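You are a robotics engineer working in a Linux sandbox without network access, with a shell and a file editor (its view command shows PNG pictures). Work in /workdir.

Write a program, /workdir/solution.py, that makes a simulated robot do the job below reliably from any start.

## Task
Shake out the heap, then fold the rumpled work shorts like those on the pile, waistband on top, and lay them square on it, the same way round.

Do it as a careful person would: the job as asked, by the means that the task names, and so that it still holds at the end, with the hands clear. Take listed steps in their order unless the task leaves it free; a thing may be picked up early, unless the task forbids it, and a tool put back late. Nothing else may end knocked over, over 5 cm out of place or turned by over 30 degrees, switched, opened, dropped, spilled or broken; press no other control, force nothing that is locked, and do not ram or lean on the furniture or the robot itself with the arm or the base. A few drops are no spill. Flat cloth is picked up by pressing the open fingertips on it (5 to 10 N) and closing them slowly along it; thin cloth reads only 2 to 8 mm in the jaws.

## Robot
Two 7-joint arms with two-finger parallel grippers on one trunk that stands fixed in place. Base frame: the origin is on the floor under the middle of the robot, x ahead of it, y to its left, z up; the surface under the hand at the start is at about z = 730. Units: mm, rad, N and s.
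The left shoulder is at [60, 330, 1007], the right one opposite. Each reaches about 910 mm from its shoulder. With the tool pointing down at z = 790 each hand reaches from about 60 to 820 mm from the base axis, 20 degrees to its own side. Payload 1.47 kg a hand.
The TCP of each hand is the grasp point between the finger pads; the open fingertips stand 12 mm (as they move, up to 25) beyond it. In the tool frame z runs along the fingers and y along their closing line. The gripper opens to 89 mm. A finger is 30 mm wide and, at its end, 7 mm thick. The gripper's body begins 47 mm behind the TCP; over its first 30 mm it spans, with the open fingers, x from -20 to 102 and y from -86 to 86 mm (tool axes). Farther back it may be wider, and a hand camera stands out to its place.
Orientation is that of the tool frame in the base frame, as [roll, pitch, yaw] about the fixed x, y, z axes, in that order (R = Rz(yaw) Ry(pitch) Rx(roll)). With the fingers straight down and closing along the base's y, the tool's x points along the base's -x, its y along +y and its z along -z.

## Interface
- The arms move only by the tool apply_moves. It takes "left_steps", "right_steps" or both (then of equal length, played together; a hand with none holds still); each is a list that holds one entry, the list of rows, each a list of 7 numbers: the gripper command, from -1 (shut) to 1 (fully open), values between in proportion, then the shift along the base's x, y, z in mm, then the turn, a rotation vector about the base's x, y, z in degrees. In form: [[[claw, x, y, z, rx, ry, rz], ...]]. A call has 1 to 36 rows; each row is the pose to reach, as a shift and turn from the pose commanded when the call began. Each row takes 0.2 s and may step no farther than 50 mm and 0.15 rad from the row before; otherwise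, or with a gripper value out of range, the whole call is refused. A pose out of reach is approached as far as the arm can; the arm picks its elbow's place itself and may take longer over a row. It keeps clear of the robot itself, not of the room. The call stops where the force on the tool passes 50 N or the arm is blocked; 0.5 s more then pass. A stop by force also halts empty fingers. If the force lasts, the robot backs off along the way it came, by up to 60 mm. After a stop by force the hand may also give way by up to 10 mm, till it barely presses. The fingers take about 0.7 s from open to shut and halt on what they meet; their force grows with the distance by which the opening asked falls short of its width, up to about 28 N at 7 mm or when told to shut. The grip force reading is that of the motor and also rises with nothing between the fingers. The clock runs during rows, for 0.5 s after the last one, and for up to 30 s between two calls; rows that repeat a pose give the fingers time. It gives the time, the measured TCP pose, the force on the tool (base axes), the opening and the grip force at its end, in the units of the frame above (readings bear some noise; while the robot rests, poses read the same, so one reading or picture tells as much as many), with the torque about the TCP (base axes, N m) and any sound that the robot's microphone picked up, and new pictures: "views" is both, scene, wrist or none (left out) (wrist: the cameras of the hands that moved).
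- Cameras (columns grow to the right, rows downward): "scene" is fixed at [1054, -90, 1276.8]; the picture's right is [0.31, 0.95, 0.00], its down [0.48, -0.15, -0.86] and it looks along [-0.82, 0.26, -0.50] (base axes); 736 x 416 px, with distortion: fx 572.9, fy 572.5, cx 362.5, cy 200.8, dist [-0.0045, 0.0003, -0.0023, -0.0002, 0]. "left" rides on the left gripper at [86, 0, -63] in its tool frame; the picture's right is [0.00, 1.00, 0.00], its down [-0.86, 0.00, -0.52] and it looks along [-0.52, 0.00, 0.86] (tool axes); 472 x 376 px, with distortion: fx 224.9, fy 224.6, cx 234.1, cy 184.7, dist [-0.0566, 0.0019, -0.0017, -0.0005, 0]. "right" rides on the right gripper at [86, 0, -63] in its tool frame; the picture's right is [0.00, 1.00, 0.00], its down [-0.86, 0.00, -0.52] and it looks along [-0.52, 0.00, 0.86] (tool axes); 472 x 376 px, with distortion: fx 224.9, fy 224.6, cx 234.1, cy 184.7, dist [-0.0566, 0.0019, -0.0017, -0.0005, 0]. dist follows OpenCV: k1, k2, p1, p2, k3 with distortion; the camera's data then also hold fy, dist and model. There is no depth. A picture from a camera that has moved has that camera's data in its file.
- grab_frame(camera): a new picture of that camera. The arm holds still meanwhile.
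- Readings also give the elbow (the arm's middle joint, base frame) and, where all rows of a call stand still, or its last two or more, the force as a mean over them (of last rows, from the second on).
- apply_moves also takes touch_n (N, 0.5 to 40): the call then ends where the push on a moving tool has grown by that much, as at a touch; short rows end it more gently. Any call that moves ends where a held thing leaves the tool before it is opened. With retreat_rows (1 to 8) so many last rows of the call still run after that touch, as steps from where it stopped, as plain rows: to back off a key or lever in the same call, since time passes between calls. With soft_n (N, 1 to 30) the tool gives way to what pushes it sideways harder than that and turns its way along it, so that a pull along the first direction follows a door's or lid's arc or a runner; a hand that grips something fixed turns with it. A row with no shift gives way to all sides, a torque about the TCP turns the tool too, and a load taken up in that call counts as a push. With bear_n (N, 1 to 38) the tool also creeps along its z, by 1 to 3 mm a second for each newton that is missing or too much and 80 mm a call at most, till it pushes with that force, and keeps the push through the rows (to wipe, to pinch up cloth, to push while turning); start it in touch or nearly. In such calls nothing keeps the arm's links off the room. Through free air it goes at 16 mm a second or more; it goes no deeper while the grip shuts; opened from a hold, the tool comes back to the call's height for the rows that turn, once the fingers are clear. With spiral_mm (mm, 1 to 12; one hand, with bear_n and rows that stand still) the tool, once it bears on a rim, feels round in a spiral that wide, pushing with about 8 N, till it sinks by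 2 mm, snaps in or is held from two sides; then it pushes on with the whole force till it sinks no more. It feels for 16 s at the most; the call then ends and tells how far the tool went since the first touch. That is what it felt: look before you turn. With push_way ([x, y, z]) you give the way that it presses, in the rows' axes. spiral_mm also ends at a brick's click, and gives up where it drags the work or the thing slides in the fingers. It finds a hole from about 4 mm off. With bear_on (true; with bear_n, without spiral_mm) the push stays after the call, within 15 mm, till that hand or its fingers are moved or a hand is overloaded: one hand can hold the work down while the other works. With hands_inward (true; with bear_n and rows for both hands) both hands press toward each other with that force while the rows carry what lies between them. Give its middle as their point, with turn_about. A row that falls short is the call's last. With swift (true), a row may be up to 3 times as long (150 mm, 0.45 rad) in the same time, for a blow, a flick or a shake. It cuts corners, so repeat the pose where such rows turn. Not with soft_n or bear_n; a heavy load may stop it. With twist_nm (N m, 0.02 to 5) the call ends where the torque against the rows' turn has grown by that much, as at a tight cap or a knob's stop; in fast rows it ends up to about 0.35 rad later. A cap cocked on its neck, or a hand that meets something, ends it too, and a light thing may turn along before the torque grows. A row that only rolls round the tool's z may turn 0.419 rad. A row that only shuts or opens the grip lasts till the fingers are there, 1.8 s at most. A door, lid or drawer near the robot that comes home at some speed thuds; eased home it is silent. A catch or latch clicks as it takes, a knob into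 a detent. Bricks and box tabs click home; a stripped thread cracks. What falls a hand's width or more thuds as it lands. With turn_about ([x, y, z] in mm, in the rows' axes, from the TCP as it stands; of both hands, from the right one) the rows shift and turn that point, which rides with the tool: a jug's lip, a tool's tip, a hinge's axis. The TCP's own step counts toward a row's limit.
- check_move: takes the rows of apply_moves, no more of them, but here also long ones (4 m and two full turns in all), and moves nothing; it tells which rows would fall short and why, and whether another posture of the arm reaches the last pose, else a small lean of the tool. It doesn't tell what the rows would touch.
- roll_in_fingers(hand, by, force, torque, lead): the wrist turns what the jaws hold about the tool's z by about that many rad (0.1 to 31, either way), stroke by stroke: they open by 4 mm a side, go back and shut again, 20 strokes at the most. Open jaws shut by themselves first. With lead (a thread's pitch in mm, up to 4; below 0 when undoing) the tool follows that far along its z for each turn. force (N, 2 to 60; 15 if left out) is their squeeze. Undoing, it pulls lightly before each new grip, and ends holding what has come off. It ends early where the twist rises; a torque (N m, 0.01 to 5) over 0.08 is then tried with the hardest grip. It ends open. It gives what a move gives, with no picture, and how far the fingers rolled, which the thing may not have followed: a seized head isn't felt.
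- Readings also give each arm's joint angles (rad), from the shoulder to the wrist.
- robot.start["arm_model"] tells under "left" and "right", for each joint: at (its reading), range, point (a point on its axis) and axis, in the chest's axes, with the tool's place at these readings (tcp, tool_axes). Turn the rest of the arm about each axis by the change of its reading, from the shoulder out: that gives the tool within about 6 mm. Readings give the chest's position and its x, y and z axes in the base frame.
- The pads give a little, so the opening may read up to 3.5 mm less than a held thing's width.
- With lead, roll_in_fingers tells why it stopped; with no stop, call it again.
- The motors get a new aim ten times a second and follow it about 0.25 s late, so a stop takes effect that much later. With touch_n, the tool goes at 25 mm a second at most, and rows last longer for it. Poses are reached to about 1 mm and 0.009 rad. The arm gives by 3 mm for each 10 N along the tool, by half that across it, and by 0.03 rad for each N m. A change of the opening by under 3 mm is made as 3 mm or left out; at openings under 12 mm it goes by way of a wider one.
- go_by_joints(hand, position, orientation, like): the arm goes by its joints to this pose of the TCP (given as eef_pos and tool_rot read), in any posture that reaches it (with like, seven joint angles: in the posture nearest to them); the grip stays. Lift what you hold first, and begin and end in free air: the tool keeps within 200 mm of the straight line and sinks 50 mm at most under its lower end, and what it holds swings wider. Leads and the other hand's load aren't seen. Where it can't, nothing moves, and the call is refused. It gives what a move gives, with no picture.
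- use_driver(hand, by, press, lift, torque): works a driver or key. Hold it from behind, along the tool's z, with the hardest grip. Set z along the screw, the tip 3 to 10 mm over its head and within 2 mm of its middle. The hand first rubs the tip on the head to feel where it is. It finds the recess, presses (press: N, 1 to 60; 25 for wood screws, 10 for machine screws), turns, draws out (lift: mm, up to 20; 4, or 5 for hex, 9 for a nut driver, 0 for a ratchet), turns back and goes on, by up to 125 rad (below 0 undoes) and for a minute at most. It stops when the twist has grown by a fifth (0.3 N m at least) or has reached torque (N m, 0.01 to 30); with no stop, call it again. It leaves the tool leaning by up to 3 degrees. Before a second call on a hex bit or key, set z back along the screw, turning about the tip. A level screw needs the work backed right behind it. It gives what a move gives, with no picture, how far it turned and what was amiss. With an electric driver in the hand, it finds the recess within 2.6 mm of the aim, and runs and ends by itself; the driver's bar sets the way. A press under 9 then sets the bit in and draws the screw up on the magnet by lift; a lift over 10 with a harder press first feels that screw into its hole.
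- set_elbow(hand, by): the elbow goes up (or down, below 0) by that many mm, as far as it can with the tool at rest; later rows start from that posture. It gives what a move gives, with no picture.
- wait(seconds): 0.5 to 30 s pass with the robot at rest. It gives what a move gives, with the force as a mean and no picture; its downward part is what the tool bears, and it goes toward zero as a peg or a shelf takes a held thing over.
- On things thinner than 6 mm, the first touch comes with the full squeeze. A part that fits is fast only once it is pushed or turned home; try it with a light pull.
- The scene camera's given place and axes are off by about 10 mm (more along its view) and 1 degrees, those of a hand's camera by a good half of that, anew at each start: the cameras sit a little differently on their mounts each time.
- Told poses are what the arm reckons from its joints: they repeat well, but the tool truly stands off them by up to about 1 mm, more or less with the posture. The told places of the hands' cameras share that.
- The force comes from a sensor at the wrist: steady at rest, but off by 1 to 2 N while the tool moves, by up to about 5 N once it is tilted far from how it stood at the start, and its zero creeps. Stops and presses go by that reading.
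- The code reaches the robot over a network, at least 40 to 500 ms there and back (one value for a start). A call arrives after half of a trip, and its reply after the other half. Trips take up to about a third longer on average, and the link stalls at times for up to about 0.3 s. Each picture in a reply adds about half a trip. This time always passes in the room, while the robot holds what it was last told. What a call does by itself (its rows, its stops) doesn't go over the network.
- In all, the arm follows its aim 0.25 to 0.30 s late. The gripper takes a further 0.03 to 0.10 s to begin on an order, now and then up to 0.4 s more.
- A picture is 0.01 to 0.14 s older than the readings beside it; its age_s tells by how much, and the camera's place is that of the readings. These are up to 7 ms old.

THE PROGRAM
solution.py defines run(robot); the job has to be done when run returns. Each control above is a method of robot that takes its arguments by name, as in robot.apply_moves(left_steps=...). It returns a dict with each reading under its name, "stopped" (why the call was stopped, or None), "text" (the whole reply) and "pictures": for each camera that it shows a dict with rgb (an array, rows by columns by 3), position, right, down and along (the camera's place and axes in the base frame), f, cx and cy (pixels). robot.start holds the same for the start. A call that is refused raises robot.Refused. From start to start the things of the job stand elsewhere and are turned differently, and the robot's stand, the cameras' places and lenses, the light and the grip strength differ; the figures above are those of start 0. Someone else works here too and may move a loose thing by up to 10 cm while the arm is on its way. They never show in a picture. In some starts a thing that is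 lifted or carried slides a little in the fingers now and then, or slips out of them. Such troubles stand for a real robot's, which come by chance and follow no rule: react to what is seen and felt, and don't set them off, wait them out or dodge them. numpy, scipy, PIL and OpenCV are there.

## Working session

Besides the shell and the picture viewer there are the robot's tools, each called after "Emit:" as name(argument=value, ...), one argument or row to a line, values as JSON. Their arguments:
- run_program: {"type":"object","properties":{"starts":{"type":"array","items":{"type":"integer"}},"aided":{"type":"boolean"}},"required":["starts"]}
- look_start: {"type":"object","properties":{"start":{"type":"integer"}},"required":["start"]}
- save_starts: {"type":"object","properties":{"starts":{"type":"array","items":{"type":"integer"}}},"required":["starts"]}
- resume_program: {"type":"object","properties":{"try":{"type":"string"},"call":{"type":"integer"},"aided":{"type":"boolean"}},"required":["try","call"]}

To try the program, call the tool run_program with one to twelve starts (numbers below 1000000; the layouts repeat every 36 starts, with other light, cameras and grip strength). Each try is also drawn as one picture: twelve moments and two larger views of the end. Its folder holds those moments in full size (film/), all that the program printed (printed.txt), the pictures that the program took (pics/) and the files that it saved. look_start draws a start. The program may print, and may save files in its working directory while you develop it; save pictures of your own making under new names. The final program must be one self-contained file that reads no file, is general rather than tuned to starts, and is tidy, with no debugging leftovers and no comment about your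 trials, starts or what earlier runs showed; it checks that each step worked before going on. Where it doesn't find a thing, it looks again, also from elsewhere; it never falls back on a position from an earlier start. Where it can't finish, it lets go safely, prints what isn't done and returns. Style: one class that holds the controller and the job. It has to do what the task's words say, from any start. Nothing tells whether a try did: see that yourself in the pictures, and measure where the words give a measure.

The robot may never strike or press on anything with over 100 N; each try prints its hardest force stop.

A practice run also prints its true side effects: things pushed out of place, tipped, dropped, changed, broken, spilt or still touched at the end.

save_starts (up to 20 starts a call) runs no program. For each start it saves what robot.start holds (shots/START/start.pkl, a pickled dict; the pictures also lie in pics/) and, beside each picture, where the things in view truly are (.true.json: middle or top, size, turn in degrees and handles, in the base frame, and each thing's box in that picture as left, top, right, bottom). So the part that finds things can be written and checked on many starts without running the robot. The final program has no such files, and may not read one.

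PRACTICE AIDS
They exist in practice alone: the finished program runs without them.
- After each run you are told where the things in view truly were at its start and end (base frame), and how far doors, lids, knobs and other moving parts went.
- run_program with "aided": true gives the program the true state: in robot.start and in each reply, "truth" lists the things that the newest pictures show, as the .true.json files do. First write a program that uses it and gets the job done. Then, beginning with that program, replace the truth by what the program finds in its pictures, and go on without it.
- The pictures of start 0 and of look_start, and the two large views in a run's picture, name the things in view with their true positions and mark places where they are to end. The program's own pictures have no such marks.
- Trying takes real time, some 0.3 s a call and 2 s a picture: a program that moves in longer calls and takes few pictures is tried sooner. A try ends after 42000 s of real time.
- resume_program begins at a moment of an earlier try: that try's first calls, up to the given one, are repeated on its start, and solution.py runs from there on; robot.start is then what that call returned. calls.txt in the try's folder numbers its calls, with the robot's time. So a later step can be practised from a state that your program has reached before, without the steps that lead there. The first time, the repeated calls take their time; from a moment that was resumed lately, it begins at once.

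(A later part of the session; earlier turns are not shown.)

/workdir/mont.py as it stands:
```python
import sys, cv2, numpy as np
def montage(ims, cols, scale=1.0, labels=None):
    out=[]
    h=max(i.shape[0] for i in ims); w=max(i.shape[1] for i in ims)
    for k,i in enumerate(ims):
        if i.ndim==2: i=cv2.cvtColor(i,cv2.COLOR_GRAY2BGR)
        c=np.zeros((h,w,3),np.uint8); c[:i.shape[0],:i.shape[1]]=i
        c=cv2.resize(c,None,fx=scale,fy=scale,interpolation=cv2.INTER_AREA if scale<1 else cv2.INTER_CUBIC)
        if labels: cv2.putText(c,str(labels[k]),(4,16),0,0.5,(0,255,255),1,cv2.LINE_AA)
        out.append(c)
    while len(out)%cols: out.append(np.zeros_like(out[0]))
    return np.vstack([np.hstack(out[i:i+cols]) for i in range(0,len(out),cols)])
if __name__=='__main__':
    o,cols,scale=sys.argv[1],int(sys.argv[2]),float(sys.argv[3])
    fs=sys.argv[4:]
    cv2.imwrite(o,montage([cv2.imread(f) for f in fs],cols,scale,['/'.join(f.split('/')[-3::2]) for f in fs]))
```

```bash
cd /workdir && sed -n 470,920p core.py
```

```text
        dark = np.zeros((len(steps), len(depths) - 6))
        for pic in self.pictures:
            u, v = self.project(pic, np.dstack([points, np.full(points.shape[:2], height)]))
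            shade = cv2.remap(np.log(pic["rgb"].mean(2) + 5).astype(np.float32), u, v, cv2.INTER_CUBIC)
            shown = cv2.remap(self.clear_of_fingers(pic), u, v, cv2.INTER_NEAREST)[:, 3:-3] > 0
            line = np.minimum(shade[:, :-6], shade[:, 6:]) - shade[:, 3:-3] - 0.5 * abs(shade[:, :-6] - shade[:, 6:])
            dark = np.maximum(dark, shown * ndimage.median_filter(ndimage.maximum_filter1d(line, 2, axis=1), (5, 1)))
        score = np.clip(dark / 0.035, 0, 2) - 1
        score[0] -= 1e3 * (abs(depths[3:-3] - 42) > 14)
        for row, last in zip(score[1:], score):
            row += np.maximum(last, ndimage.maximum_filter1d(last, 3) - 1)
        end, depth = np.unravel_index(np.argmax(score), score.shape)
        seam = []
        for step in range(end, -1, -1):
            if seam:
                depth = np.argmax(score[step] - np.abs(np.arange(score.shape[1]) - depth) ** 10.0)
            seam.insert(0, points[step, depth + 3])
        return score.max(), np.array(seam)

    @staticmethod
    def tips(rim):
        """Indices of a rim's convex corners."""
        turn = bends(rim)[0]
        return np.flatnonzero((turn > 30) & (turn == ndimage.maximum_filter1d(turn, 13, mode="wrap")))

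    def waistband(self, mask):
        """The waistband's upper edge, from a corner on as far as it shows: (points, way inward, whether whole)."""
        rim, distance = smooth_rim(mask), distance_to(mask)
        tips, options = self.tips(rim), [(18, None, None, False)]
        for tip in tips:
            for side in (1, -1):
                run = rim[(tip + side * np.arange(8, 38)) % len(rim)]
                along = unit(run[-1] - run[0])
                inward = side * np.array([-along[1], along[0]])
                if abs((run - run[0]) @ inward).max() > 12:
                    continue
                start = run.mean(0) + ((rim[tip] - run.mean(0)) @ along) * along
                score, seam = self.trace_seam(start, along, inward, 390, self.table + 8)
                if len(seam) > 45 and abs(distance(seam[14:36]) + 47).max() < 22:
                    edge = seam - 42 * inward
                    edge[0] = rim[tip]
                    last = min(rim[tips], key=lambda point: np.linalg.norm(point - edge[-1]))
                    whole = 335 < np.linalg.norm(last - edge[0]) < 410 and abs((last - edge[-1]) @ inward) < 25 \
                        and np.linalg.norm(last - edge[-1]) < 70
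                    if whole:
                        edge[-1] = last
                    options.append((score + 20 * whole, edge, inward, whole))
        return max(options, key=lambda option: option[0])[1:]

    # ---- Handling cloth ----

    def on_table(self, point):
        return point[0] > TABLE_NEAR + 20 and point[1] > self.edge + 20 and self.floor(point) < self.table + 20

    def tipped(self, tip, yaw, lean=(0, 0), grip=SHUT):
        """The pose that has the middle of the fingertips at this place."""
        pose = np.r_[tip, yaw, lean, grip]
        pose[:3] -= (12 if grip == OPEN else 24) * self.rotation(pose)[:, 2]
        return pose

    def stance(self, hand, point, yaw, slack=60, height=None, grip=SHUT, turns=range(-3, 4), least_lean=-20):
        """A pose with both fingertips level on a point, as near the yaw or its opposite as the arm can; its cost."""
        bearing = heading(point - self.shoulder[hand][:2])
        height = self.floor(point) if height is None else height
        options = [(1e4, None)]
        for off in np.arange(-slack, slack + 1, 7.5):
            for turn in yaw + off + 180 * np.array(turns):
                for lean in np.arange(least_lean, 36, 5.0) if abs(turn - bearing) < 150 else ():
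                    pose = self.tipped([*point, height + 12 * abs(toward(lean)[1])], turn, lean * toward(turn), grip)
                    span = self.stretch_of(hand, pose)
                    if span < 640:
                        options.append((0.5 * abs(off) + 0.6 * abs(lean) + 0.05 * abs(turn - bearing)
                                        + max(span - 625, 0) + 0.5 * max(CRAMPED[hand] - span, 0), pose))
        return min(options, key=lambda option: option[0])[::-1]

    def closing_way(self, pose, out):
        """The level direction of the closing line, on the side of out; zero where it runs across that."""
        way = self.rotation(pose)[:2, 1]
        share = 0 if out is None else way @ out
        return np.r_[way * np.sign(share) * (abs(share) > 0.5), 0]

    def pinch(self, poses, outs=None, opening=60.0, clear=100.0, press=7.0):
        """Presses the open fingers on the cloth, shuts them and lifts a little.

        With ways out of the cloth, the inner finger stays at the pose and the outer one comes to it."""
        slide = {h: self.closing_way(p, outs and outs[h]) * opening / 2 for h, p in poses.items()}

        def over(height):
            return {h: np.r_[p[:3] + slide[h] + (0, 0, height), p[3:6], opening / 44.5 - 1] for h, p in poses.items()}
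        high = {h: self.at(h, p[:3] + [0, 0, 60], p[3], p[6]) for h, p in over(clear).items()}
        self.move(high, over(clear))
        if self.move(over(14)):
            self.move({h: self.shifted(h) for h in poses}, {"rows": 2}, bear_n=press)
            self.move(dict({h: self.shifted(h, -slide[h], SHUT) for h in poses}, rows=5), {"rows": 2}, bear_n=press)
            self.move({h: self.shifted(h, (0, 0, 25)) for h in poses}, views="wrist")
            if self.holds(*poses):
                return True
        self.let_go(poses)
        return False

    def holds(self, *hands):
        return all(self.pose[h][6] == SHUT and self.reading[h + "_width"] > 0.8 for h in hands)

    def let_go(self, hands, away=(0, 0, 0)):
        self.move(dict({h: self.shifted(h, grip=0.0) for h in hands}, rows=2), {"rows": 1},
                  {h: self.shifted(h, np.add(away, (0, 0, 30)), 0.0) for h in hands},
                  {h: self.at(h, self.pose[h][:3] + away + (0, 0, 120), grip=0.0) for h in hands})

    def smooth_out(self, outs, opening=45.0, press=3.0):
        """Lets go at the table and strokes the pinched edges flat, each hand along its way out of the cloth."""
        slide = {h: self.closing_way(self.pose[h], out) * opening / 2 for h, out in outs.items()}
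        options = {"bear_n": press} if press else {}
        if press:
            self.move({h: self.shifted(h) for h in outs}, {"rows": 1}, **options)
        self.move(dict({h: self.shifted(h, slide[h], opening / 44.5 - 1) for h in outs}, rows=4), {"rows": 1}, **options)
        self.move({h: self.shifted(h, (0, 0, 4 if press else 0)) for h in outs}, {"rows": 1},
                  dict({h: self.shifted(h, np.r_[45 * outs[h], 4 if press else 0]) for h in outs}, rows=4),
                  {h: self.shifted(h, np.r_[45 * outs[h], 50]) for h in outs}, views="wrist")

    def pat(self, spots, floor):
        """Presses the cloth flat at spots (point, yaw) with the left fingers; returns how thick it is there."""
        thick = []
        for point, yaw in spots:
            low = self.stance("left", point, yaw, 15, floor - 12)[0]
            low[6] = 0.25
            self.move({"left": np.r_[self.pose["left"][:2], low[2] + 85, self.pose["left"][3:]]},
                      {"left": low + [0, 0, 85, 0, 0, 0, 0]}, {"left": low + [0, 0, 32, 0, 0, 0, 0]})
            self.move({"left": low}, step=8, touch_n=7)
            thick.append(self.pose["left"][2] - low[2] - 12)
        self.move({"left": self.shifted("left", (0, 0, 120))})
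        return np.array(thick)

    def shake(self, hands, size=110):
        """Shakes what the hands hold up and down and to and fro."""
        legs = [{h: self.shifted(h, size * np.array(by)) for h in hands}
                for by in ((0, 0, -1), (0, 0, 0), (0, 0, -1), (0, 0, 0), (0.55, 0, -0.2), (-0.3, 0, 0), (0, 0, 0))]
        self.move(*legs, {"rows": 2}, step=140, swift=True)

    def carry(self, *stations, step=48.0, way=None, **options):
        """Moves through stations {hand: (place, yaw)}, leaning the hands on the way as their reach asks."""
        now = {h: self.pose[h][:4] for h in stations[0]}
        legs = []
        for station in stations:
            goal = {h: np.r_[place, now[h][3] if yaw is None else yaw] for h, (place, yaw) in station.items()}
            count = int(np.ceil(max(np.linalg.norm((goal[h] - now[h])[:3]) for h in now) / (2.9 * step) + 1e-6))
            for i in range(count):
                between = {h: now[h] + (goal[h] - now[h]) * (i + 1) / count for h in now}
                legs.append({h: self.at(h, p[:3], p[3], way=way) for h, p in between.items()})
            now = goal
        return self.move(*legs, step=step, **options)

    # ---- The board under the pile ----

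    def plan_push(self, way, length, turn, aside, mask):
        """Poses of the left hand for a push at aside mm from an edge's middle, or None if it can't be made."""
        start = np.r_[placed([4, 5], self.pile), self.pile[2] + way]

        def station(part, gap=0.0):
            angle = turn * part
            middle = start[:2] + length * part * np.sinc(angle / 360) * toward(start[2] + angle / 2)
            return placed([-BOARD_HALF - 14 - gap, aside], [*middle, start[2] + angle]), start[2] + angle

        stations = [station(0, 24)] + [station(part) for part in np.linspace(0, 1, int(length / 60) + 2)]
        stations.append(station(1, 12))
        point, angle = stations[0]
        if mask is not None and distance_to(mask)(placed([(0, -50), (0, 50)], [*point, angle])).min() < 28:
            return None
        plans = [[self.stance("left", point, angle, 0, self.table + 4, OPEN, [k], -20 if k % 2 else 20)
                  for point, angle in stations] for k in range(-3, 3)]
        poses, costs = zip(*min(plans, key=lambda plan: sum(cost for _, cost in plan)))
        return poses if sum(costs) < 1e4 else None

    def push_board(self, way, length, turn, mask):
        """Slides the board along one of its axes with the open left fingers, turning it on the way."""
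        lever = -135 ** 2 * np.radians(1) / length        # mm off the middle for each degree of turn
        for aside in sorted(np.arange(-130, 131, 20.0), key=lambda aside: abs(aside - lever * turn)):
            forced = (aside - np.clip(aside - lever * turn, -30, 30)) / lever
            part = min(1, 14 / max(abs(forced - turn), 1))
            poses = self.plan_push(way, length * part, forced * part, aside, mask)
            if poses:
                break
        else:
            return False
        above = [pose + [0, 0, height, 0, 0, 0, 0] for pose, height in ((poses[0], 130), (poses[0], 48), (poses[-1], 130))]
        self.move({"left": self.at("left", above[0][:3] + [0, 0, 60], above[0][3], OPEN)},
                  {"left": above[0]}, {"left": above[1]})
        landed = self.move({"left": poses[0]}, touch_n=5)
        if landed:
            self.move(*({"left": pose} for pose in poses[1:]), step=20)
        self.move({"left": self.shifted("left", (0, 0, 130))})
        self.find_pile()
        return True

    def move_board(self, goal, tolerance, mask=None):
        """Slides the board till the pile lies at goal [x, y, turn]."""
        for _ in range(8):
            turn = goal[2] - self.pile[2]
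            u, v = placed(goal[:2] - self.pile[:2], [0, 0, -self.pile[2] - turn / 2])
            if max(abs(u), abs(v)) < tolerance and abs(turn) < tolerance / 3:
                return True
            pushes = [(90 if v > 0 else -90, abs(v)), (0 if u > 0 else 180, abs(u))]
            pushes = [push for push in pushes if push[1] > tolerance] or [max(pushes, key=lambda push: push[1])]
            for way, length in pushes:
                share = turn * length / sum(push[1] for push in pushes)
                if self.push_board(way, max(length, abs(share) / 0.37), share, mask):
                    break
            else:
                return False
        return False

    def make_room(self, mask):
        """Slides the board to the left if the spread shorts would reach it. Returns True if it pushed."""
        if self.free_width() > self.edge + 545:
            return False
        length = max(self.edge + 765 - self.pile[1], 30)
        return self.push_board(90, length, np.clip(-self.pile[2], -0.3 * length, 0.3 * length), mask)

    # ---- Shaking out ----

    def tip_grips(self, mask):
        """Places to pinch at the silhouette's corners: (point, direction out of the cloth, sharpness)."""
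        rim = smooth_rim(mask)
        turn, out = bends(rim)
        grips = []
        for index in self.tips(rim):
            for inset in (22, 35, 50, 70):
                point = rim[index] - inset * out[index]
                if self.on_table(point):
                    grips.append((point, heading(out[index]), turn[index] - 1.5 * (inset - 22)))
                    break
        return grips

    def hang_by_one(self, mask):
        """Lifts the shorts by one corner, shakes them and draws them out over the table."""
        middle, options = GRID[mask].mean(0), []
        for point, out, sharpness in self.tip_grips(mask):
            pose, cost = self.stance("left", point, out)
            options.append((cost - np.linalg.norm(point - middle) - 0.2 * sharpness, pose))
        if not options or min(cost for cost, _ in options) > 1e3:
            raise Unfinished("the shorts lie out of reach")
        pose = min(options, key=lambda option: option[0])[1]
        self.mark("one", mask, [pose])
        if not self.pinch({"left": pose}, opening=70, clear=140):
            return
        side = np.clip(self.free_width() - 110, 130, 420)
        self.carry({"left": ([*pose[:2], self.table + 220], None)}, {"left": ([600, 200, self.table + 670], 0)})
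        self.shake(["left"])
        self.carry({"left": ([800, side, self.table + 600], None)}, {"left": ([760, side - 30, self.table + 430], None)},
                   {"left": ([310, 40, self.table + 50], None)})
        self.held = []
        self.let_go(["left"])

    def plan_pair(self, points, yaws):
        """Gives each hand one of two points; returns their order, the poses and the swing that brings them abreast."""
        options = [(1e3, None, None, None)]
        for order in ((0, 1), (1, 0)):
            swing = wrap(90 - heading(points[order[0]] - points[order[1]]))
            poses, cost = {}, 0.5 * abs(swing)
            for hand, i in zip(HANDS, order):
                poses[hand], price = self.stance(hand, points[i], wrap(yaws[i], 180))
                cost += price
            if cost < 1e3 and abs(swing) < 125 and self.clearance(poses) > 15:
                options.append((cost, order, poses, swing))
        return min(options, key=lambda option: option[0])[1:]

    def lift_pair(self, poses, swing, widest, yaws=None):
        """Brings two pinched places up abreast, draws the cloth between them taut and shakes it. Returns the gap."""
        swung = {h: np.clip(poses[h][3] + swing, -110, 135) for h in HANDS}
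        yaws = swung if yaws is None else {h: np.clip(swung[h] + wrap(yaws[h] - swung[h], 180), -135, 135) for h in HANDS}
        first = np.linalg.norm((poses["left"] - poses["right"])[:2])
        gap, middle = min(first - 10, widest), (poses["left"] + poses["right"])[:2] / 2
        stations = []
        for part in (0.0, 0.33, 0.67, 1.0):
            half = toward(90 - swing * (1 - part)) * (first - 10 + (gap - first + 10) * part) / 2
            centre = middle + (np.array([560, 180]) - middle) * part
            stations.append({h: ([*(centre + side * half), self.table + 170 + 430 * part],
                                 poses[h][3] + (yaws[h] - poses[h][3]) * part) for h, side in SIDES})
        self.carry(*stations)
        if gap < widest - 5 and self.holds(*HANDS):
            self.move({h: self.shifted(h, [0, side * (widest - gap) / 2, 0]) for h, side in SIDES}, touch_n=2.5)
            self.move({h: self.shifted(h, [0, -3 * side, 0]) for h, side in SIDES})
        self.shake(HANDS)
        return self.pose["left"][1] - self.pose["right"][1]

    def abreast(self, x, y, height, gap):
        return {h: ([x, y + side * gap / 2, self.table + height], None) for h, side in SIDES}

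    def lay_toward_robot(self, gap):
        """Draws what hangs from both hands over the table, so that its lower end lies far from the robot."""
        room = min(self.free_width(), self.edge + 600) - self.edge
        y, end = self.edge + room / 2 + 10, min(gap, room - 70)
        self.carry(*(self.abreast(x, y, height, wide) for x, height, wide in (
            (800, 560, gap), (815, 410, gap), (660, 390, gap), (300, 45, end))))
        self.held = [self.pose[h][:2] for h in HANDS]
        self.let_go(HANDS)

    def lay_flat(self, gap, outs):
        """Lays shorts that hang by the waist's corners, hems near and the right seam just over the table's edge."""
        y = self.edge + 245
        self.carry(self.abreast(215, y, 560, gap), views="scene")
        self.carry(self.abreast(220, y, 425, gap), self.abreast(380, y, 395, gap), views="scene")
        self.carry(self.abreast(680, y, 75, gap))
        ends = {h: np.array([700, y + side * gap / 2]) + 55 * outs[h] for h, side in SIDES}
        lowest = {h: self.stance(h, ends[h], self.pose[h][3], 45, self.table + 6, turns=[0])[0] for h in HANDS}
        self.move({h: lowest[h] - np.r_[55 * outs[h], np.zeros(5)] for h in HANDS}, step=25)
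        self.held = []
        self.smooth_out(outs)

    def hold_by_waist(self, band):
        """Takes the shorts by the corners of their waistband and lays them flat. Returns None if out of reach."""
        points, outs = [], []
        for end, side in ((band, 1), (band[::-1], -1)):
            along = unit(end[20] - end[3])
            normal = side * np.array([along[1], -along[0]])
            outs.append(unit(normal - along) if self.variant["waist"] == "D" else normal)
            points.append(end[0] + (26 * along - 26 * normal if self.variant["waist"] == "D" else 17 * along - 40 * normal))
        if not all(self.on_table(point) for point in points):
            return None
        order, poses, swing = self.plan_pair(points, [heading(out) + 90 for out in outs])
        if poses is None:
            return None
        self.mark("waist", None, poses.values(), [band])
        if not self.pinch(poses, {h: outs[i] for h, i in zip(HANDS, order)}, 45 if self.variant["waist"] == "D" else 32):
            return False
        slant = 45 if self.variant["waist"] == "D" else 0
        gap = self.lift_pair(poses, swing, 375, {h: side * slant - 90 for h, side in SIDES})
        if not self.holds(*HANDS):
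            self.lay_toward_robot(gap)
            return False
        self.lay_flat(gap, {h: toward(side * slant) for h, side in SIDES})
        return True

    def hold_by_tips(self, mask):
        """Takes the shorts by two corners far apart, spreads and shakes them. Returns False if none will do."""
        grips = self.tip_grips(mask)
        pairs = []
        for i, a in enumerate(grips):
            for b in grips[:i]:
                length = way_through(mask, a[0], b[0])
                if length > 400 and np.linalg.norm(a[0] - b[0]) > 200:
                    pairs.append((length + 0.5 * (min(a[2], 100) + min(b[2], 100)), a, b))
        for _, a, b in sorted(pairs, key=lambda pair: -pair[0])[:3]:
            _, poses, swing = self.plan_pair([a[0], b[0]], [a[1], b[1]])
            if poses:
                self.mark("pair", mask, poses.values())
                if self.pinch(poses):
                    self.lay_toward_robot(self.lift_pair(poses, swing, 570))
                return True
        return False

    # ---- Folding ----

    @staticmethod
    def sides_at(mask, place, s):
        """How far the silhouette reaches to the right and to the left of the centre line, s from the waist."""
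        across = np.arange(-380, 380, 1.0)
        inside = across[distance_to(mask)(placed(np.c_[np.full(len(across), -s), across], place)) < 0]
        return (inside.min(), inside.max()) if len(inside) else (0.0, 0.0)

    def fold_in_half(self, mask, place):
        """Lays the left leg on the right one."""
        poses, start, end, outs = {}, {}, {}, {}
        for hand, s in zip(HANDS, (self.variant["s"], 385)):
            rim = [np.array([-at, self.sides_at(mask, place, at)[1]]) for at in (s - 20, s, s + 20)]
            along = unit(rim[0] - rim[2])
            out = np.array([-along[1], along[0]])
            point = rim[1] - (self.variant["inset"] if hand == "left" else 12) * out
            start[hand], end[hand] = placed(point, place), placed(point * [1, -1], place)
            outs[hand] = placed(out, [0, 0, place[2]])
            poses[hand] = self.stance(hand, start[hand], heading(outs[hand]) - (90 if hand == "left" else 0), 30)[0]
            if poses[hand] is None:
                return False
        self.mark("half fold", mask, [*poses.values(), *end.values()], [placed(FLAT, place)])
        if not self.pinch(poses, outs, 40):
            return False
        legs, left = [], toward(place[2] + 90)
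        yaws = {"left": 2 * wrap(place[2] - poses["left"][3], 180), "right": 0}
        for part, rise in self.variant["arc"]:
            legs.append({})
            for h in HANDS:
                tip = np.r_[start[h] + (end[h] - start[h]) * part,
                            self.table + 12 + rise * np.linalg.norm(end[h] - start[h]) / 2]
                yaw = poses[h][3] + part * yaws[h]
                lean = self.at(h, tip + (0, 0, 24), yaw, way=toward(yaw) if h == "left" else None)[4:6]
                legs[-1][h] = self.tipped(tip, yaw, lean)
        self.move(*legs[:2], step=40)
        self.move(legs[2], step=40, views="scene")
        self.move(legs[3], step=40)
        self.move(*legs[4:], step=25, views="both")
        held = self.holds(*HANDS)
        self.move(dict({h: self.shifted(h, grip=-0.1) for h in HANDS}, rows=3), {"rows": 2},
                  dict({h: self.shifted(h, np.r_[-self.variant["sweep"] * left, 4], -0.1) for h in HANDS}, rows=3),
                  {h: self.shifted(h, np.r_[-(self.variant["sweep"] + 15) * left, 60], -0.1) for h in HANDS}, views="wrist")
        return held

    def take_at_fold(self, mask, place):
        """Grips both layers at either end of the cross fold. Returns the gap between the fingertips, or None."""
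        left, inset = toward(place[2] + 90), 24
        fold = placed([-HOLD_AT, self.sides_at(mask, place, HOLD_AT - 15)[1]], place)
        pose = self.stance("left", fold - inset * left, place[2], 0, turns=[0])[0]
        pull = max(self.edge - self.variant["over"] + HOLD_WIDTH - fold[1], 0)
        seam = fold - left * (fold[1] - self.edge + 6) / left[1]
        self.mark("z", mask, [pose, seam, [pull, 0]], [placed(HALF, place)])
        if not self.pinch({"left": pose}, {"left": left}, 44, press=8):
            return None
        self.move({"left": pose + np.r_[pull * left, 14, np.zeros(4)]}, step=15)

        def beside(back, height, grip):
            pose = self.tipped([*(seam - back * left), self.table + height], place[2], 85 * left)
            return {"right": np.r_[pose[:6], grip]}
        self.move(beside(80, 170, 0.5))
        self.move(beside(80, 0, 0.5), views="wrist")
        self.move(beside(0, 0, 0.5), step=25, views="wrist")
        self.move(dict(beside(0, 4, SHUT), rows=5), {"rows": 2}, views="wrist")
        if not self.holds(*HANDS):
            return None
        return np.linalg.norm(fold - seam) + pull - inset, inset

    def drape_on_pile(self, gap, inset):
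        """Lets both ends hang from the cross fold and draws them onto the pile, the legs underneath."""
        turn = heading(self.pose["right"][4:6]) - 90
        yaw = self.pose["left"][3] - turn
        here = (self.pose["left"][:3] + 24 * self.rotation(self.pose["left"])[:, 2])[:2]

        def hold(point, angle, height, low=0.0):
            left = toward(angle + 90)
            return {"left": self.tipped([*point, height], yaw + angle,
                                        10 * (1 - low) * toward(angle) - self.variant["lean"] * low * left),
                    "right": self.tipped([*(point - (gap - 1) * left), height], angle, (85 - 25 * low) * left)}

        def over(u, height, low):
            return hold(placed([u, 151 - inset], self.pile), self.pile[2], self.table + PILE_TOP + height, low)
        self.move(hold(here, turn, self.table + 40), hold(here, turn, self.table + 370), step=35, views="both")
        self.shake(HANDS, 60)
        self.move(over(200, 280, 0), {"rows": 3}, views="both")
        self.move(over(200, 212, 0), over(110, 200, 0), step=20, views="both")
        self.move(over(10, 115, 0.4), step=20, views="both")
        self.move(over(-70, 40, 0.9), over(-110, 15, 1), step=15, views="both")
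        held = self.holds(*HANDS)
        out = {h: np.r_[side * toward(self.pile[2] + 90), 0] for h, side in SIDES}
        self.move(dict({h: self.shifted(h, (0, 0, 4), -0.6) for h in HANDS}, rows=3), {"rows": 2})
        self.move({h: self.shifted(h, 50 * out[h]) for h in HANDS}, step=15, views="both")
        self.move({h: self.shifted(h, 10 * out[h] + (0, 0, 50)) for h in HANDS},
                  {h: self.at(h, self.pose[h][:3] + 70 * out[h] + (0, 0, 220)) for h in HANDS})
        return held

    def mark(self, *args):
        pass
```

```bash
cd /workdir && cat dev.py exp.py mk.sh fin.py tops.py off.py; cat tmp/f3.py; nproc; free -g
```

```text
import os, pickle, time, json
class Tap:
    def __init__(s, robot, owner):
        s.r = robot; s.start = robot.start; s.Refused = robot.Refused; s.n = 0; s.o = owner; s.truth = None; s.pile = None; s.t0 = time.time()
    def __getattr__(s, name):
        def call(**kw):
            t0 = time.time(); s.n += 1
            try: l = getattr(s.r, name)(**kw)
            except s.Refused as e:
                s.o.log('REFUSED', s.n, name, e); raise
            if name == 'check_move': return l
            for t in l.get('truth') or []:
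                if t['name'] == 'blue work shorts': s.truth = t
                if t['name'].startswith('folded') and t['centre'][2] > 759: s.pile = t
            if 't' not in l: return l
            notes = [x[:170] for x in l['text'].split('\n') if (':' not in x[:26] and not x.startswith(('left joints', 'right joints'))) or 'sound' in x]
            opts = {k: v for k, v in kw.items() if not k.endswith('_steps') and k not in ('views', 'like', 'position', 'orientation')}
            notes = [x for x in notes if not x.startswith('hardest')]
            s.o.log('#%d' % s.n, name[:5], opts or '', 't%.1f' % l['t'], 'r%.0f' % (time.time()-t0), *['%s%s F%s w%s/%.0f e%d q%s' % (h[0], np.round(l[h+'_eef_pos']).astype(int).tolist(), l[h+'_wrist_force'], l[h+'_width'], l[h+'_finger_force'], l[h+'_elbow'][1], np.round(np.array(l[h+'_joint angles'])[[2,4,6]], 1).tolist()) for h in HANDS if h+'_steps' in kw or kw.get('hand') == h], *notes)
            return l
        return call

class Dev(ShortsFolder):
    KEEP = ('robot', 'reading', 'pictures')
    def __init__(s, robot, state=None):
        s.k = 0
        tap = Tap(robot, s)
        if state is None: super().__init__(tap)
        else:
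            s.__dict__.update(pickle.load(open(state, 'rb'))); s.robot = tap; s.reading = robot.start; tap.n = s.calls
    def log(s, *a):
        with open('log.txt', 'a') as f: print(*a, file=f)
    def note(s, *a):
        s.log('==', *a); print(*a, flush=True)
    def save(s, tag=''):
        s.calls = s.robot.n
        pickle.dump({k: v for k, v in s.__dict__.items() if k not in s.KEEP}, open('state_%d.pkl' % s.calls, 'wb'))
        s.log('== saved', tag, 'call', s.calls, s.robot.truth and s.robot.truth['centre'], s.robot.pile and s.robot.pile['centre'], s.pile.round())
    def mark(s, tag, mask, poses=(), polys=()):
        s.draw(tag, mask, [p[:2] for p in poses], polys); s.log('==', tag, [np.round(p).astype(int).tolist() for p in poses])
    def draw(s, tag, mask=None, marks=(), polys=(), pictures=None, height=None):
        pictures = pictures or s.pictures
        tot = np.zeros(GRID.shape[:2]+(3,)); W = np.zeros(GRID.shape[:2])
        for p in pictures:
            c, sh = s.top_view(p, height or s.table+6); w = sh*(1e-12+ndimage.distance_transform_edt(sh)**3); tot += c*w[..., None]; W += w
        im = np.clip(tot/np.maximum(W, 1e-13)[..., None]*1.35, 0, 255).astype(np.uint8)
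        px = lambda p: tuple(int(round(v)) for v in cells(p)[::-1])
        if mask is not None and mask.any():
            for p in outline(mask)[::4]: im[px(p)[::-1]] = (255, 255, 0)
        for poly in polys: cv2.polylines(im, [np.array([px(p) for p in poly])], True, (0, 255, 255), 1)
        t = s.robot.truth
        if t:
            for p, col in zip(t['own_corners']+[t['neck']], [(255, 0, 0), (255, 128, 0), (0, 255, 0), (0, 160, 0), (255, 255, 255)]): cv2.circle(im, px(p), 3, col, -1)
        for p in marks: cv2.drawMarker(im, px(p), (255, 0, 255), cv2.MARKER_TILTED_CROSS, 10, 2)
        s.k += 1
        im = np.ascontiguousarray(im[::-1, ::-1, ::-1])
        cv2.putText(im, '%s c%d %s' % (tag, s.robot.n, t['lies_open'] if t else ''), (im.shape[1]-330, im.shape[0]-6), 0, 0.5, (255, 255, 255), 1, cv2.LINE_AA)
        cv2.imwrite('top_%02d.png' % s.k, im)
        pickle.dump(dict(mask=mask, truth=t, pictures=pictures, mount=s.mount, table=s.table, pile_rim=s.pile_rim, tag=tag, pile=s.pile, held=s.held, true_pile=s.robot.pile), open('top_%02d.pkl' % s.k, 'wb'))

SPOT = np.array([450., 425, -12])
def final(s, tag):
    pile = s.pile.copy()
    side = s.look(right=s.eye([*placed([0, -330], pile), s.table+230], pile[2]+80, 70*toward(pile[2]+80)))['right']
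    cv2.imwrite('side_%s.png' % tag, side['rgb'][..., ::-1])
    s.move({'right': s.rest_pose('right')})
    s.pictures = [s.look(left=s.eye([*(pile[:2]+shift), s.table+z], 0, lean))['left'] for shift, lean, z in (((-60, 0), (15, 0), 400), ((60, -40), (0, 5), 400))]
    s.draw(tag, None, [], [placed(PACKET, pile)], height=s.table+52)
    t = s.robot.truth; loc = lambda p: np.r_[placed(np.array(p[:2])-pile[:2], [0, 0, -pile[2]]), p[2]-774].round().astype(int).tolist()
    s.log('==', tag, 'top', t['top_z']-774, 'corners', [loc(p) for p in t['corners']], 'own', [loc(p) for p in t['own_corners']], 'neck', loc(t['neck']))

def variant(n):
    arcs = [((0.06, 0.25), (0.25, 0.6), (0.5, 0.78), (0.75, 0.6), (0.94, 0.25), (1, 0)), ((0.06, 0.28), (0.25, 0.66), (0.5, 0.86), (0.75, 0.76), (0.94, 0.4), (1, 0))]
    return dict(waist='DA'[n % 2], s=(75, 100)[n//2 % 2], inset=(28, 20)[n % 3 == 0], arc=arcs[n % 4 in (1, 2)], sweep=(0, 25)[n//6], over=(22, 30)[n//3 % 2], lean=(55, 0)[n % 3 == 2], pat=n % 4 < 2)

def run(robot):
    s = Dev(robot)
    n = int(os.getcwd().split('start')[-1])
    s.variant = variant(n % 12)
    s.get_bearings(); m = s.survey(); home = s.pile.copy(); t = s.table; s.feel_table(m); s.log('==', s.variant, t, s.table, s.edge, home.round()); s.save()
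    lays, last = 0, None
    for k in range(10):
        if s.make_room(m): m = s.survey()
        band, whole = s.waistband(m)
        laid = s.hold_by_waist(band) if whole else None
        if laid is not None: last = 'waist'
        elif last != 'pair' and s.hold_by_tips(m): last = 'pair'
        else: s.hang_by_one(m); last = 'one'
        m = s.survey(); s.save()
        if laid:
            lays += 1
            place, misfit = fit(FLAT, m, [0], s.edge); q = np.percentile(abs(misfit), [50, 80, 90, 100])
            s.log('== flat fit', place.round(1), q.round(1), s.robot.truth)
            if q[2] < 12+3*lays and 200 < placed([-245, 0], place)[1]-s.edge < 256:
                ok = s.fold_in_half(m, place); m = s.survey(); s.save('half')
                if ok: break
    else:
        s.draw('end', m); print('not unfolded'); return
    place, misfit = fit(HALF, m, [0], s.edge); s.log('== half fit', place.round(1), np.percentile(abs(misfit), [50, 80, 90, 100]).round(1), s.robot.truth)
    s.draw('half', m, [], [placed(HALF, place)])
    if s.variant['pat']:
        s.log('== pats', s.pat([(placed(p, place), place[2]+yaw) for p, yaw in (((-20, -155), 0), ((-55, -16), 90), ((-165, -16), 90))], s.table).round(1))
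        m = s.survey(); s.save('patted')
        place, misfit = fit(HALF, m, [0], s.edge); s.log('== half fit', place.round(1), np.percentile(abs(misfit), [50, 80, 90, 100]).round(1), s.robot.truth)
        s.draw('patted', m, [], [placed(HALF, place)])
    pics = s.pictures
    ok = s.move_board(SPOT, 15, m); s.rest(); s.pictures = pics; s.save('board %s' % ok)
    if ok:
        grip = s.take_at_fold(m, place)
        if grip:
            s.log('== held', s.drape_on_pile(*grip)); final(s, 'final'); s.save('draped')
            s.log('== pats', s.pat([(placed(p, s.pile), s.pile[2]+yaw) for p, yaw in (((-116, -80), 0), ((-116, 10), 0), ((-116, 110), 0), ((-40, 136), 90), ((85, 136), 90), ((115, -5), 0))], s.table+PILE_TOP).round(1))
            final(s, 'patted'); s.rest(); s.save('patted')
        else:
            s.let_go(['left']); s.move({'right': s.shifted('right', grip=OPEN), 'rows': 3}); s.move({'right': s.shifted('right', (0, -80, 0))}, {'right': s.shifted('right', (0, -80, 200))})
    s.log('== home', s.move_board(home, 12)); s.rest()
    print('rounds', k+1, 'real', round(time.time()-s.robot.t0))
cat core.py dev.py exp.py > solution.py; python3 -m py_compile solution.py; date
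# fin.py RUN tag starts... : crops of the tagged top views round the pile / half fold
import sys,glob,pickle,cv2,numpy as np
from mont import montage
run,tags=sys.argv[1],sys.argv[2].split(',')
ims=[];lab=[]
for s in sys.argv[3:] or sorted((d.split('start')[-1] for d in glob.glob('runs/%s_*'%run)),key=int):
    fs=sorted(glob.glob('runs/%s_start%s/top_*.pkl'%(run,s)))
    ds=[(f,pickle.load(open(f,'rb'))) for f in fs]
    for tag in tags:
        onpile=tag.endswith('*'); t=tag.rstrip('*')
        c=[(f,d) for f,d in ds if d['tag']==t and (d['mask'] is None)==onpile]
        if not c: continue
        f,d=c[-1]; im=cv2.imread(f[:-3]+'png')
        if onpile:
            r,q=int(439-(d['pile'][0]-140)/2),int(629-(d['pile'][1]+260)/2); im=im[r-110:r+110,q-110:q+110]
        else: im=im[120:400,385:575]
        ims.append(im); lab.append('%s %s'%(s,t))
n=len(ims); cols=4 if tags[0].endswith('*') and n<=12 else 6 if n<=12 else 8
cv2.imwrite('tmp/a.png',montage(ims,cols,min(1.7,1500/cols/ims[0].shape[1]),lab))
import sys,glob,cv2
from mont import montage
# tops.py scale cols dirs...
ims=[];lab=[]
sc,cols=float(sys.argv[1]),int(sys.argv[2])
for d in sys.argv[3:]:
    sel=None
    if ':' in d: d,sel=d.split(':')
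    fs=sorted(glob.glob(d+'/top_*.png'))
    if sel: fs=[fs[int(i)] for i in sel.split(',') if -len(fs)<=int(i)<len(fs)]
    for f in fs: ims.append(cv2.imread(f)[40:,210:]); lab.append(d.split('/')[-1]+' '+f[-6:-4])
cv2.imwrite('tmp/a.png',montage(ims,cols,sc,lab))
import sys,pickle,numpy as np,cv2,glob
sys.path.insert(0,'/workdir')
import core
from core import *
from mont import montage
st=pickle.load(open('/workdir/shots/0/start.pkl','rb'))
class R: start=st
def load(p):
    f=core.ShortsFolder(R); d=pickle.load(open(p,'rb')); f.mount=d['mount']; f.table=d['table']; f.pile_rim=d['pile_rim']; f.pictures=d['pictures']
    return f,d
def px(p): return tuple(int(round(v)) for v in (np.array(GRID.shape[:2])-1-cells(p))[::-1])
def lab(p): return p.split('/')[-2][:3]+'_'+p.split('/')[-2][9:]+' '+p[-6:-4]
import sys,json,re; sys.path.insert(0,'/workdir')
from off import *
ims=[];lb=[]
res={1:108,2:115,3:151,4:122,5:151,6:133,7:140,11:150}
for s in res:
    f,d=load(sorted(glob.glob(f'runs/019_start{s}/top_*.pkl'))[-1])
    sc=sorted(glob.glob(f'runs/019_start{s}/pics/*_scene.png'))[-6:]
    out=[]
    for k in (0,1):
        p=sc[k].replace('scene','left'); pic=json.load(open(p[:-3]+'json')); pic['hand']='left'; pic['rgb']=cv2.imread(p)[...,::-1]
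        for q in ('position','right','down','along'): pic[q]=np.array(pic[q])
        # tool from camera
        Rc=np.column_stack([pic['right'],pic['down'],pic['along']]); Rt=Rc@np.array([[0,1,0],[-.857,0,-.515],[-.515,0,.857]])
        tip=pic['position']+Rt@[-86,0,63+24]
        left=unit(-pic['right'][:2]); ahead=np.array([left[1],-left[0]])
        a,l=np.meshgrid(np.arange(120,-60,-1.),np.arange(100,-200,-1.),indexing='ij')
        P=np.dstack([tip[:2]+a[...,None]*ahead+l[...,None]*left,np.full(a.shape,tip[2]-230)])
        u,v=f.project(pic,P); c=cv2.remap(pic['rgb'].astype(np.float32),u,v,cv2.INTER_LINEAR)
        m=f.blueness(c)>f.blue_level(pic)
        im=np.ascontiguousarray(np.clip(c*1.4,0,255).astype(np.uint8)[...,::-1]); cv2.line(im,(100,0),(100,180),(0,255,255),1); cv2.line(im,(0,120),(300,120),(0,255,255),1)
        ims.append(im); lb.append('%d %d'%(s,res[s]-127))
cv2.imwrite('tmp/a.png',montage(ims,4,1.3,lb))
2
               total        used        free      shared  buff/cache   available
Mem:               3           0           3           0           0           3
Swap:              0           0           0
```

View /workdir/start0/pics/000_scene.png

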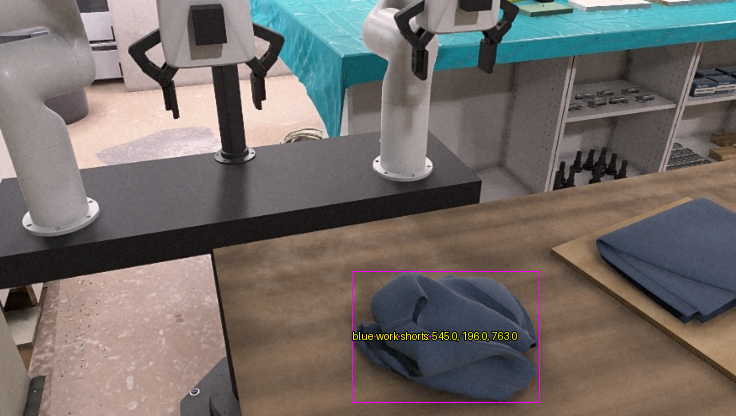

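```bash
cd /workdir && python3 fin.py 019 'final*' && ls runs/019_start1 && grep '^==' runs/019_start1/log.txt | cut -c1-330
```

```text
calls.txt
film
film.png
log.txt
pics
printed.txt
side_final.png
side_patted.png
solution.py
state_106.pkl
state_120.pkl
state_132.pkl
state_151.pkl
state_174.pkl
state_18.pkl
state_192.pkl
state_41.pkl
state_56.pkl
state_76.pkl
state_86.pkl
top_01.pkl
top_01.png
top_02.pkl
top_02.png
top_03.pkl
top_03.png
top_04.pkl
top_04.png
top_05.pkl
top_05.png
top_06.pkl
top_06.png
top_07.pkl
top_07.png
top_08.pkl
top_08.png
top_09.pkl
top_09.png
top_10.pkl
top_10.png
top_11.pkl
top_11.png
== {'waist': 'A', 's': 75, 'inset': 28, 'arc': ((0.06, 0.28), (0.25, 0.66), (0.5, 0.86), (0.75, 0.76), (0.94, 0.4), (1, 0)), 'sweep': 0, 'over': 22, 'lean': 55, 'pat': True} 730.3072452367259 730.0000139911712 -78.0 [494. 678.  22.]
== saved  call 18 [544.0, 224.0, 763.0] [493.0, 679.0, 766.0] [494. 678.  22.]
== one [[569, 319, 754, 38, 0, 0, -1]]
== saved  call 41 [471.0, 175.0, 744.0] [476.0, 707.0, 766.0] [477. 706.  17.]
== pair [[617, 363, 754, 52, 0, 0, -1], [249, 16, 756, 115, 4, -9, -1]]
== saved  call 56 [445.0, 166.0, 737.0] [476.0, 707.0, 766.0] [477. 706.  17.]
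== waist [[649, 276, 754, 73, 0, 0, -1], [534, -37, 754, 65, 0, 0, -1]]
== saved  call 76 [500.0, 167.0, 732.0] [476.0, 707.0, 766.0] [477. 706.  17.]
== flat fit [ 7.347e+02  1.678e+02 -1.000e-01] [ 2.7  5.5  9.7 22.7] {'name': 'blue work shorts', 'centre': [500.0, 167.0, 732.0], 'corners': [[262.0, 462.0, 732.0], [271.0, -102.0, 691.0], [735.0, -13.0, 734.0], [736.0, 362.0, 735.0]], 'top_z': 755.0, 'own_corners': [[273.0, -89.0, 685.0], [262.0, 456.0, 743.0], [736.0, 362.0, 
== half fold [[649, 352, 754, -23, 0, 0, -1], [346, 437, 769, 80, 6, 34, -1], [648, -16], [347, -113]]
== saved half call 86 [499.0, 167.0, 732.0] [476.0, 707.0, 766.0] [477. 706.  17.]
== waist [[688, 337, 754, -87, 0, 0, -1], [686, -2, 755, 92, 0, 5, -1]]
== saved  call 106 [512.0, 161.0, 732.0] [476.0, 707.0, 766.0] [477. 706.  17.]
== flat fit [746.8 165.9   0.8] [ 4.4  7.5 10.8 21.7] {'name': 'blue work shorts', 'centre': [512.0, 161.0, 732.0], 'corners': [[270.0, 457.0, 732.0], [297.0, -106.0, 698.0], [758.0, -13.0, 735.0], [737.0, 363.0, 735.0]], 'top_z': 753.0, 'own_corners': [[301.0, -85.0, 666.0], [269.0, 449.0, 741.0], [737.0, 363.0, 735.0], [756.0,
== half fold [[658, 345, 754, -22, 0, 0, -1], [355, 435, 757, 84, 4, 35, -1], [664, -16], [365, -128]]
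== saved half call 120 [519.0, 4.0, 732.0] [476.0, 707.0, 766.0] [477. 706.  17.]
== half fit [742.6 156.1   2.9] [ 3.7 11.1 17.5 34. ] {'name': 'blue work shorts', 'centre': [519.0, 4.0, 732.0], 'corners': [[274.0, 99.0, 744.0], [299.0, -104.0, 691.0], [747.0, -30.0, 751.0], [720.0, 156.0, 747.0]], 'top_z': 789.0, 'own_corners': [[300.0, -86.0, 660.0], [370.0, -104.0, 635.0], [719.0, -21.0, 789.0], [749.0, -
== pats [4.2 3.  2.3]
== saved patted call 132 [519.0, 4.0, 732.0] [476.0, 707.0, 766.0] [477. 706.  17.]
== half fit [742.  158.7   3.4] [ 3.1 11.5 17.  34.8] {'name': 'blue work shorts', 'centre': [519.0, 4.0, 732.0], 'corners': [[274.0, 99.0, 745.0], [299.0, -104.0, 691.0], [746.0, -40.0, 738.0], [719.0, 160.0, 738.0]], 'top_z': 770.0, 'own_corners': [[300.0, -86.0, 660.0], [370.0, -104.0, 635.0], [727.0, -33.0, 770.0], [750.0, -
== saved board True call 151 [519.0, 4.0, 732.0] [455.0, 429.0, 766.0] [455. 429. -12.]
== z [[500, 107, 754, 3, 0, 0, -1], [511, -84], [33, 0]]
== held True
== final top 42.0 corners [[-136, -181, 6], [26, -195, -13], [120, 108, 9], [-151, 92, 12]] own [[39, -122, 15], [32, -177, -24], [104, -63, 42], [127, -44, 13]] neck [124, 79, 12]
== saved draped call 174 [420.0, 409.0, 783.0] [455.0, 429.0, 766.0] [455. 429. -12.]
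== pats [ 7.5  8.4  5.9 -2.8 -0.6  4.4]
== patted top 41.0 corners [[-137, -182, 3], [26, -195, -13], [120, 108, 9], [-149, 93, 6]] own [[39, -122, 15], [32, -177, -24], [106, -61, 41], [127, -44, 9]] neck [124, 79, 12]
== saved patted call 192 [419.0, 409.0, 782.0] [455.0, 429.0, 766.0] [455. 429. -12.]
== home True
```

View /workdir/tmp/a.png

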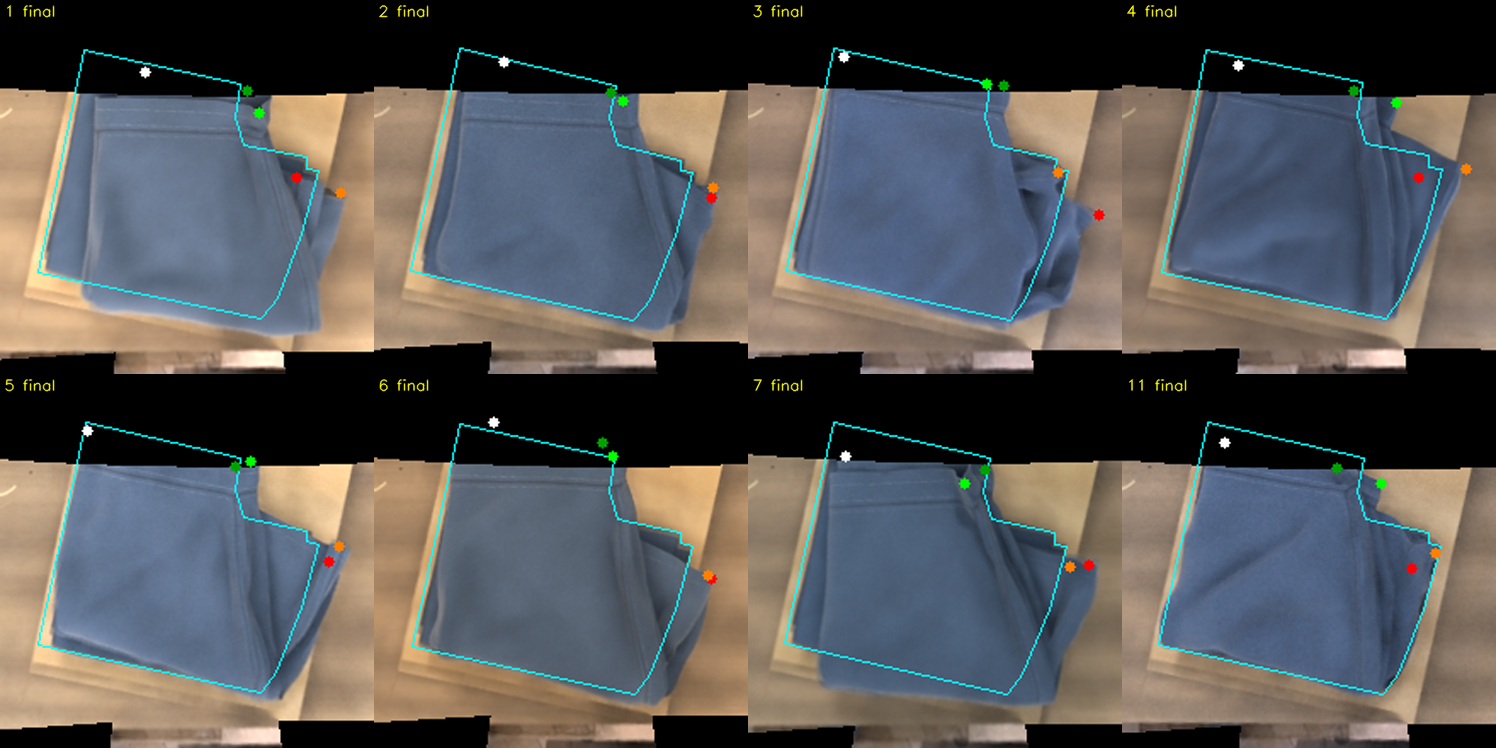

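```bash
cd /workdir && grep -h "left the tool" runs/01[79]*/log.txt runs/020*/log.txt | cut -c1-420 | head -14; grep -h -o "stopped[^.]*\." runs/01[79]*/log.txt | sort | uniq -c | sort -rn | head; grep -h "out of reach" runs/019*/log.txt | cut -c1-400 | head -5; python3 tmp/f3.py
```

```text
#55 apply {'bear_n': 7.0} t150.4 r21 l[310, 498, 756] F[0.0, -0.2, 1.1] w33.9/0 e361 q[-0.7, -0.1, 1.5] r[267, -48, 758] F[-0.3, -0.4, -0.1] w35.9/0 e-266 q[0.6, -0.2, 0.2] stopped in row 2 (right hand): the held thing left the tool; the commanded pose is now the measured one
#79 apply  t208.1 r19 l[688, 341, 778] F[-0.3, -0.2, -0.2] w0.0/15 e283 q[-0.4, 0.3, -0.7] r[388, 444, 778] F[1.0, -0.2, -0.9] w1.9/28 e-69 q[0.4, -0.4, -0.1] stopped in row 1 (left hand): the held thing left the tool; the commanded pose is now the measured one
#49 apply {'swift': True} t153.9 r19 l[561, 465, 1260] F[0.1, -0.9, -1.3] w3.3/7 e348 q[-0.4, -0.1, 1.8] r[560, -105, 1258] F[-0.7, 0.5, 0.4] w0.3/0 e-311 q[0.3, 0.0, -1.0] stopped in row 3 (right hand): the held thing left the tool; the commanded pose is now the measured one
#62 apply {'swift': True} t201.8 r39 l[599, 197, 1397] F[0.6, -1.3, -0.4] w0.0/23 e312 q[-0.7, 0.0, 0.2] stopped in row 9 (left hand): the held thing left the tool; the commanded pose is now the measured one
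#126 apply  t395.1 r24 l[615, 18, 860] F[-0.1, -0.5, 0.2] w0.0/13 e268 q[0.5, -0.4, 1.0] r[346, -41, 906] F[0.0, 0.9, -0.9] w3.3/21 e-305 q[0.4, 0.0, -0.6] stopped in row 5 (left hand): the held thing left the tool; the commanded pose is now the measured one
#153 apply {'swift': True} t492.9 r30 l[599, 201, 1307] F[0.1, -0.4, 0.9] w0.0/23 e333 q[-0.0, -0.0, 0.2] stopped in row 4 (left hand): the held thing left the tool; the commanded pose is now the measured one
```

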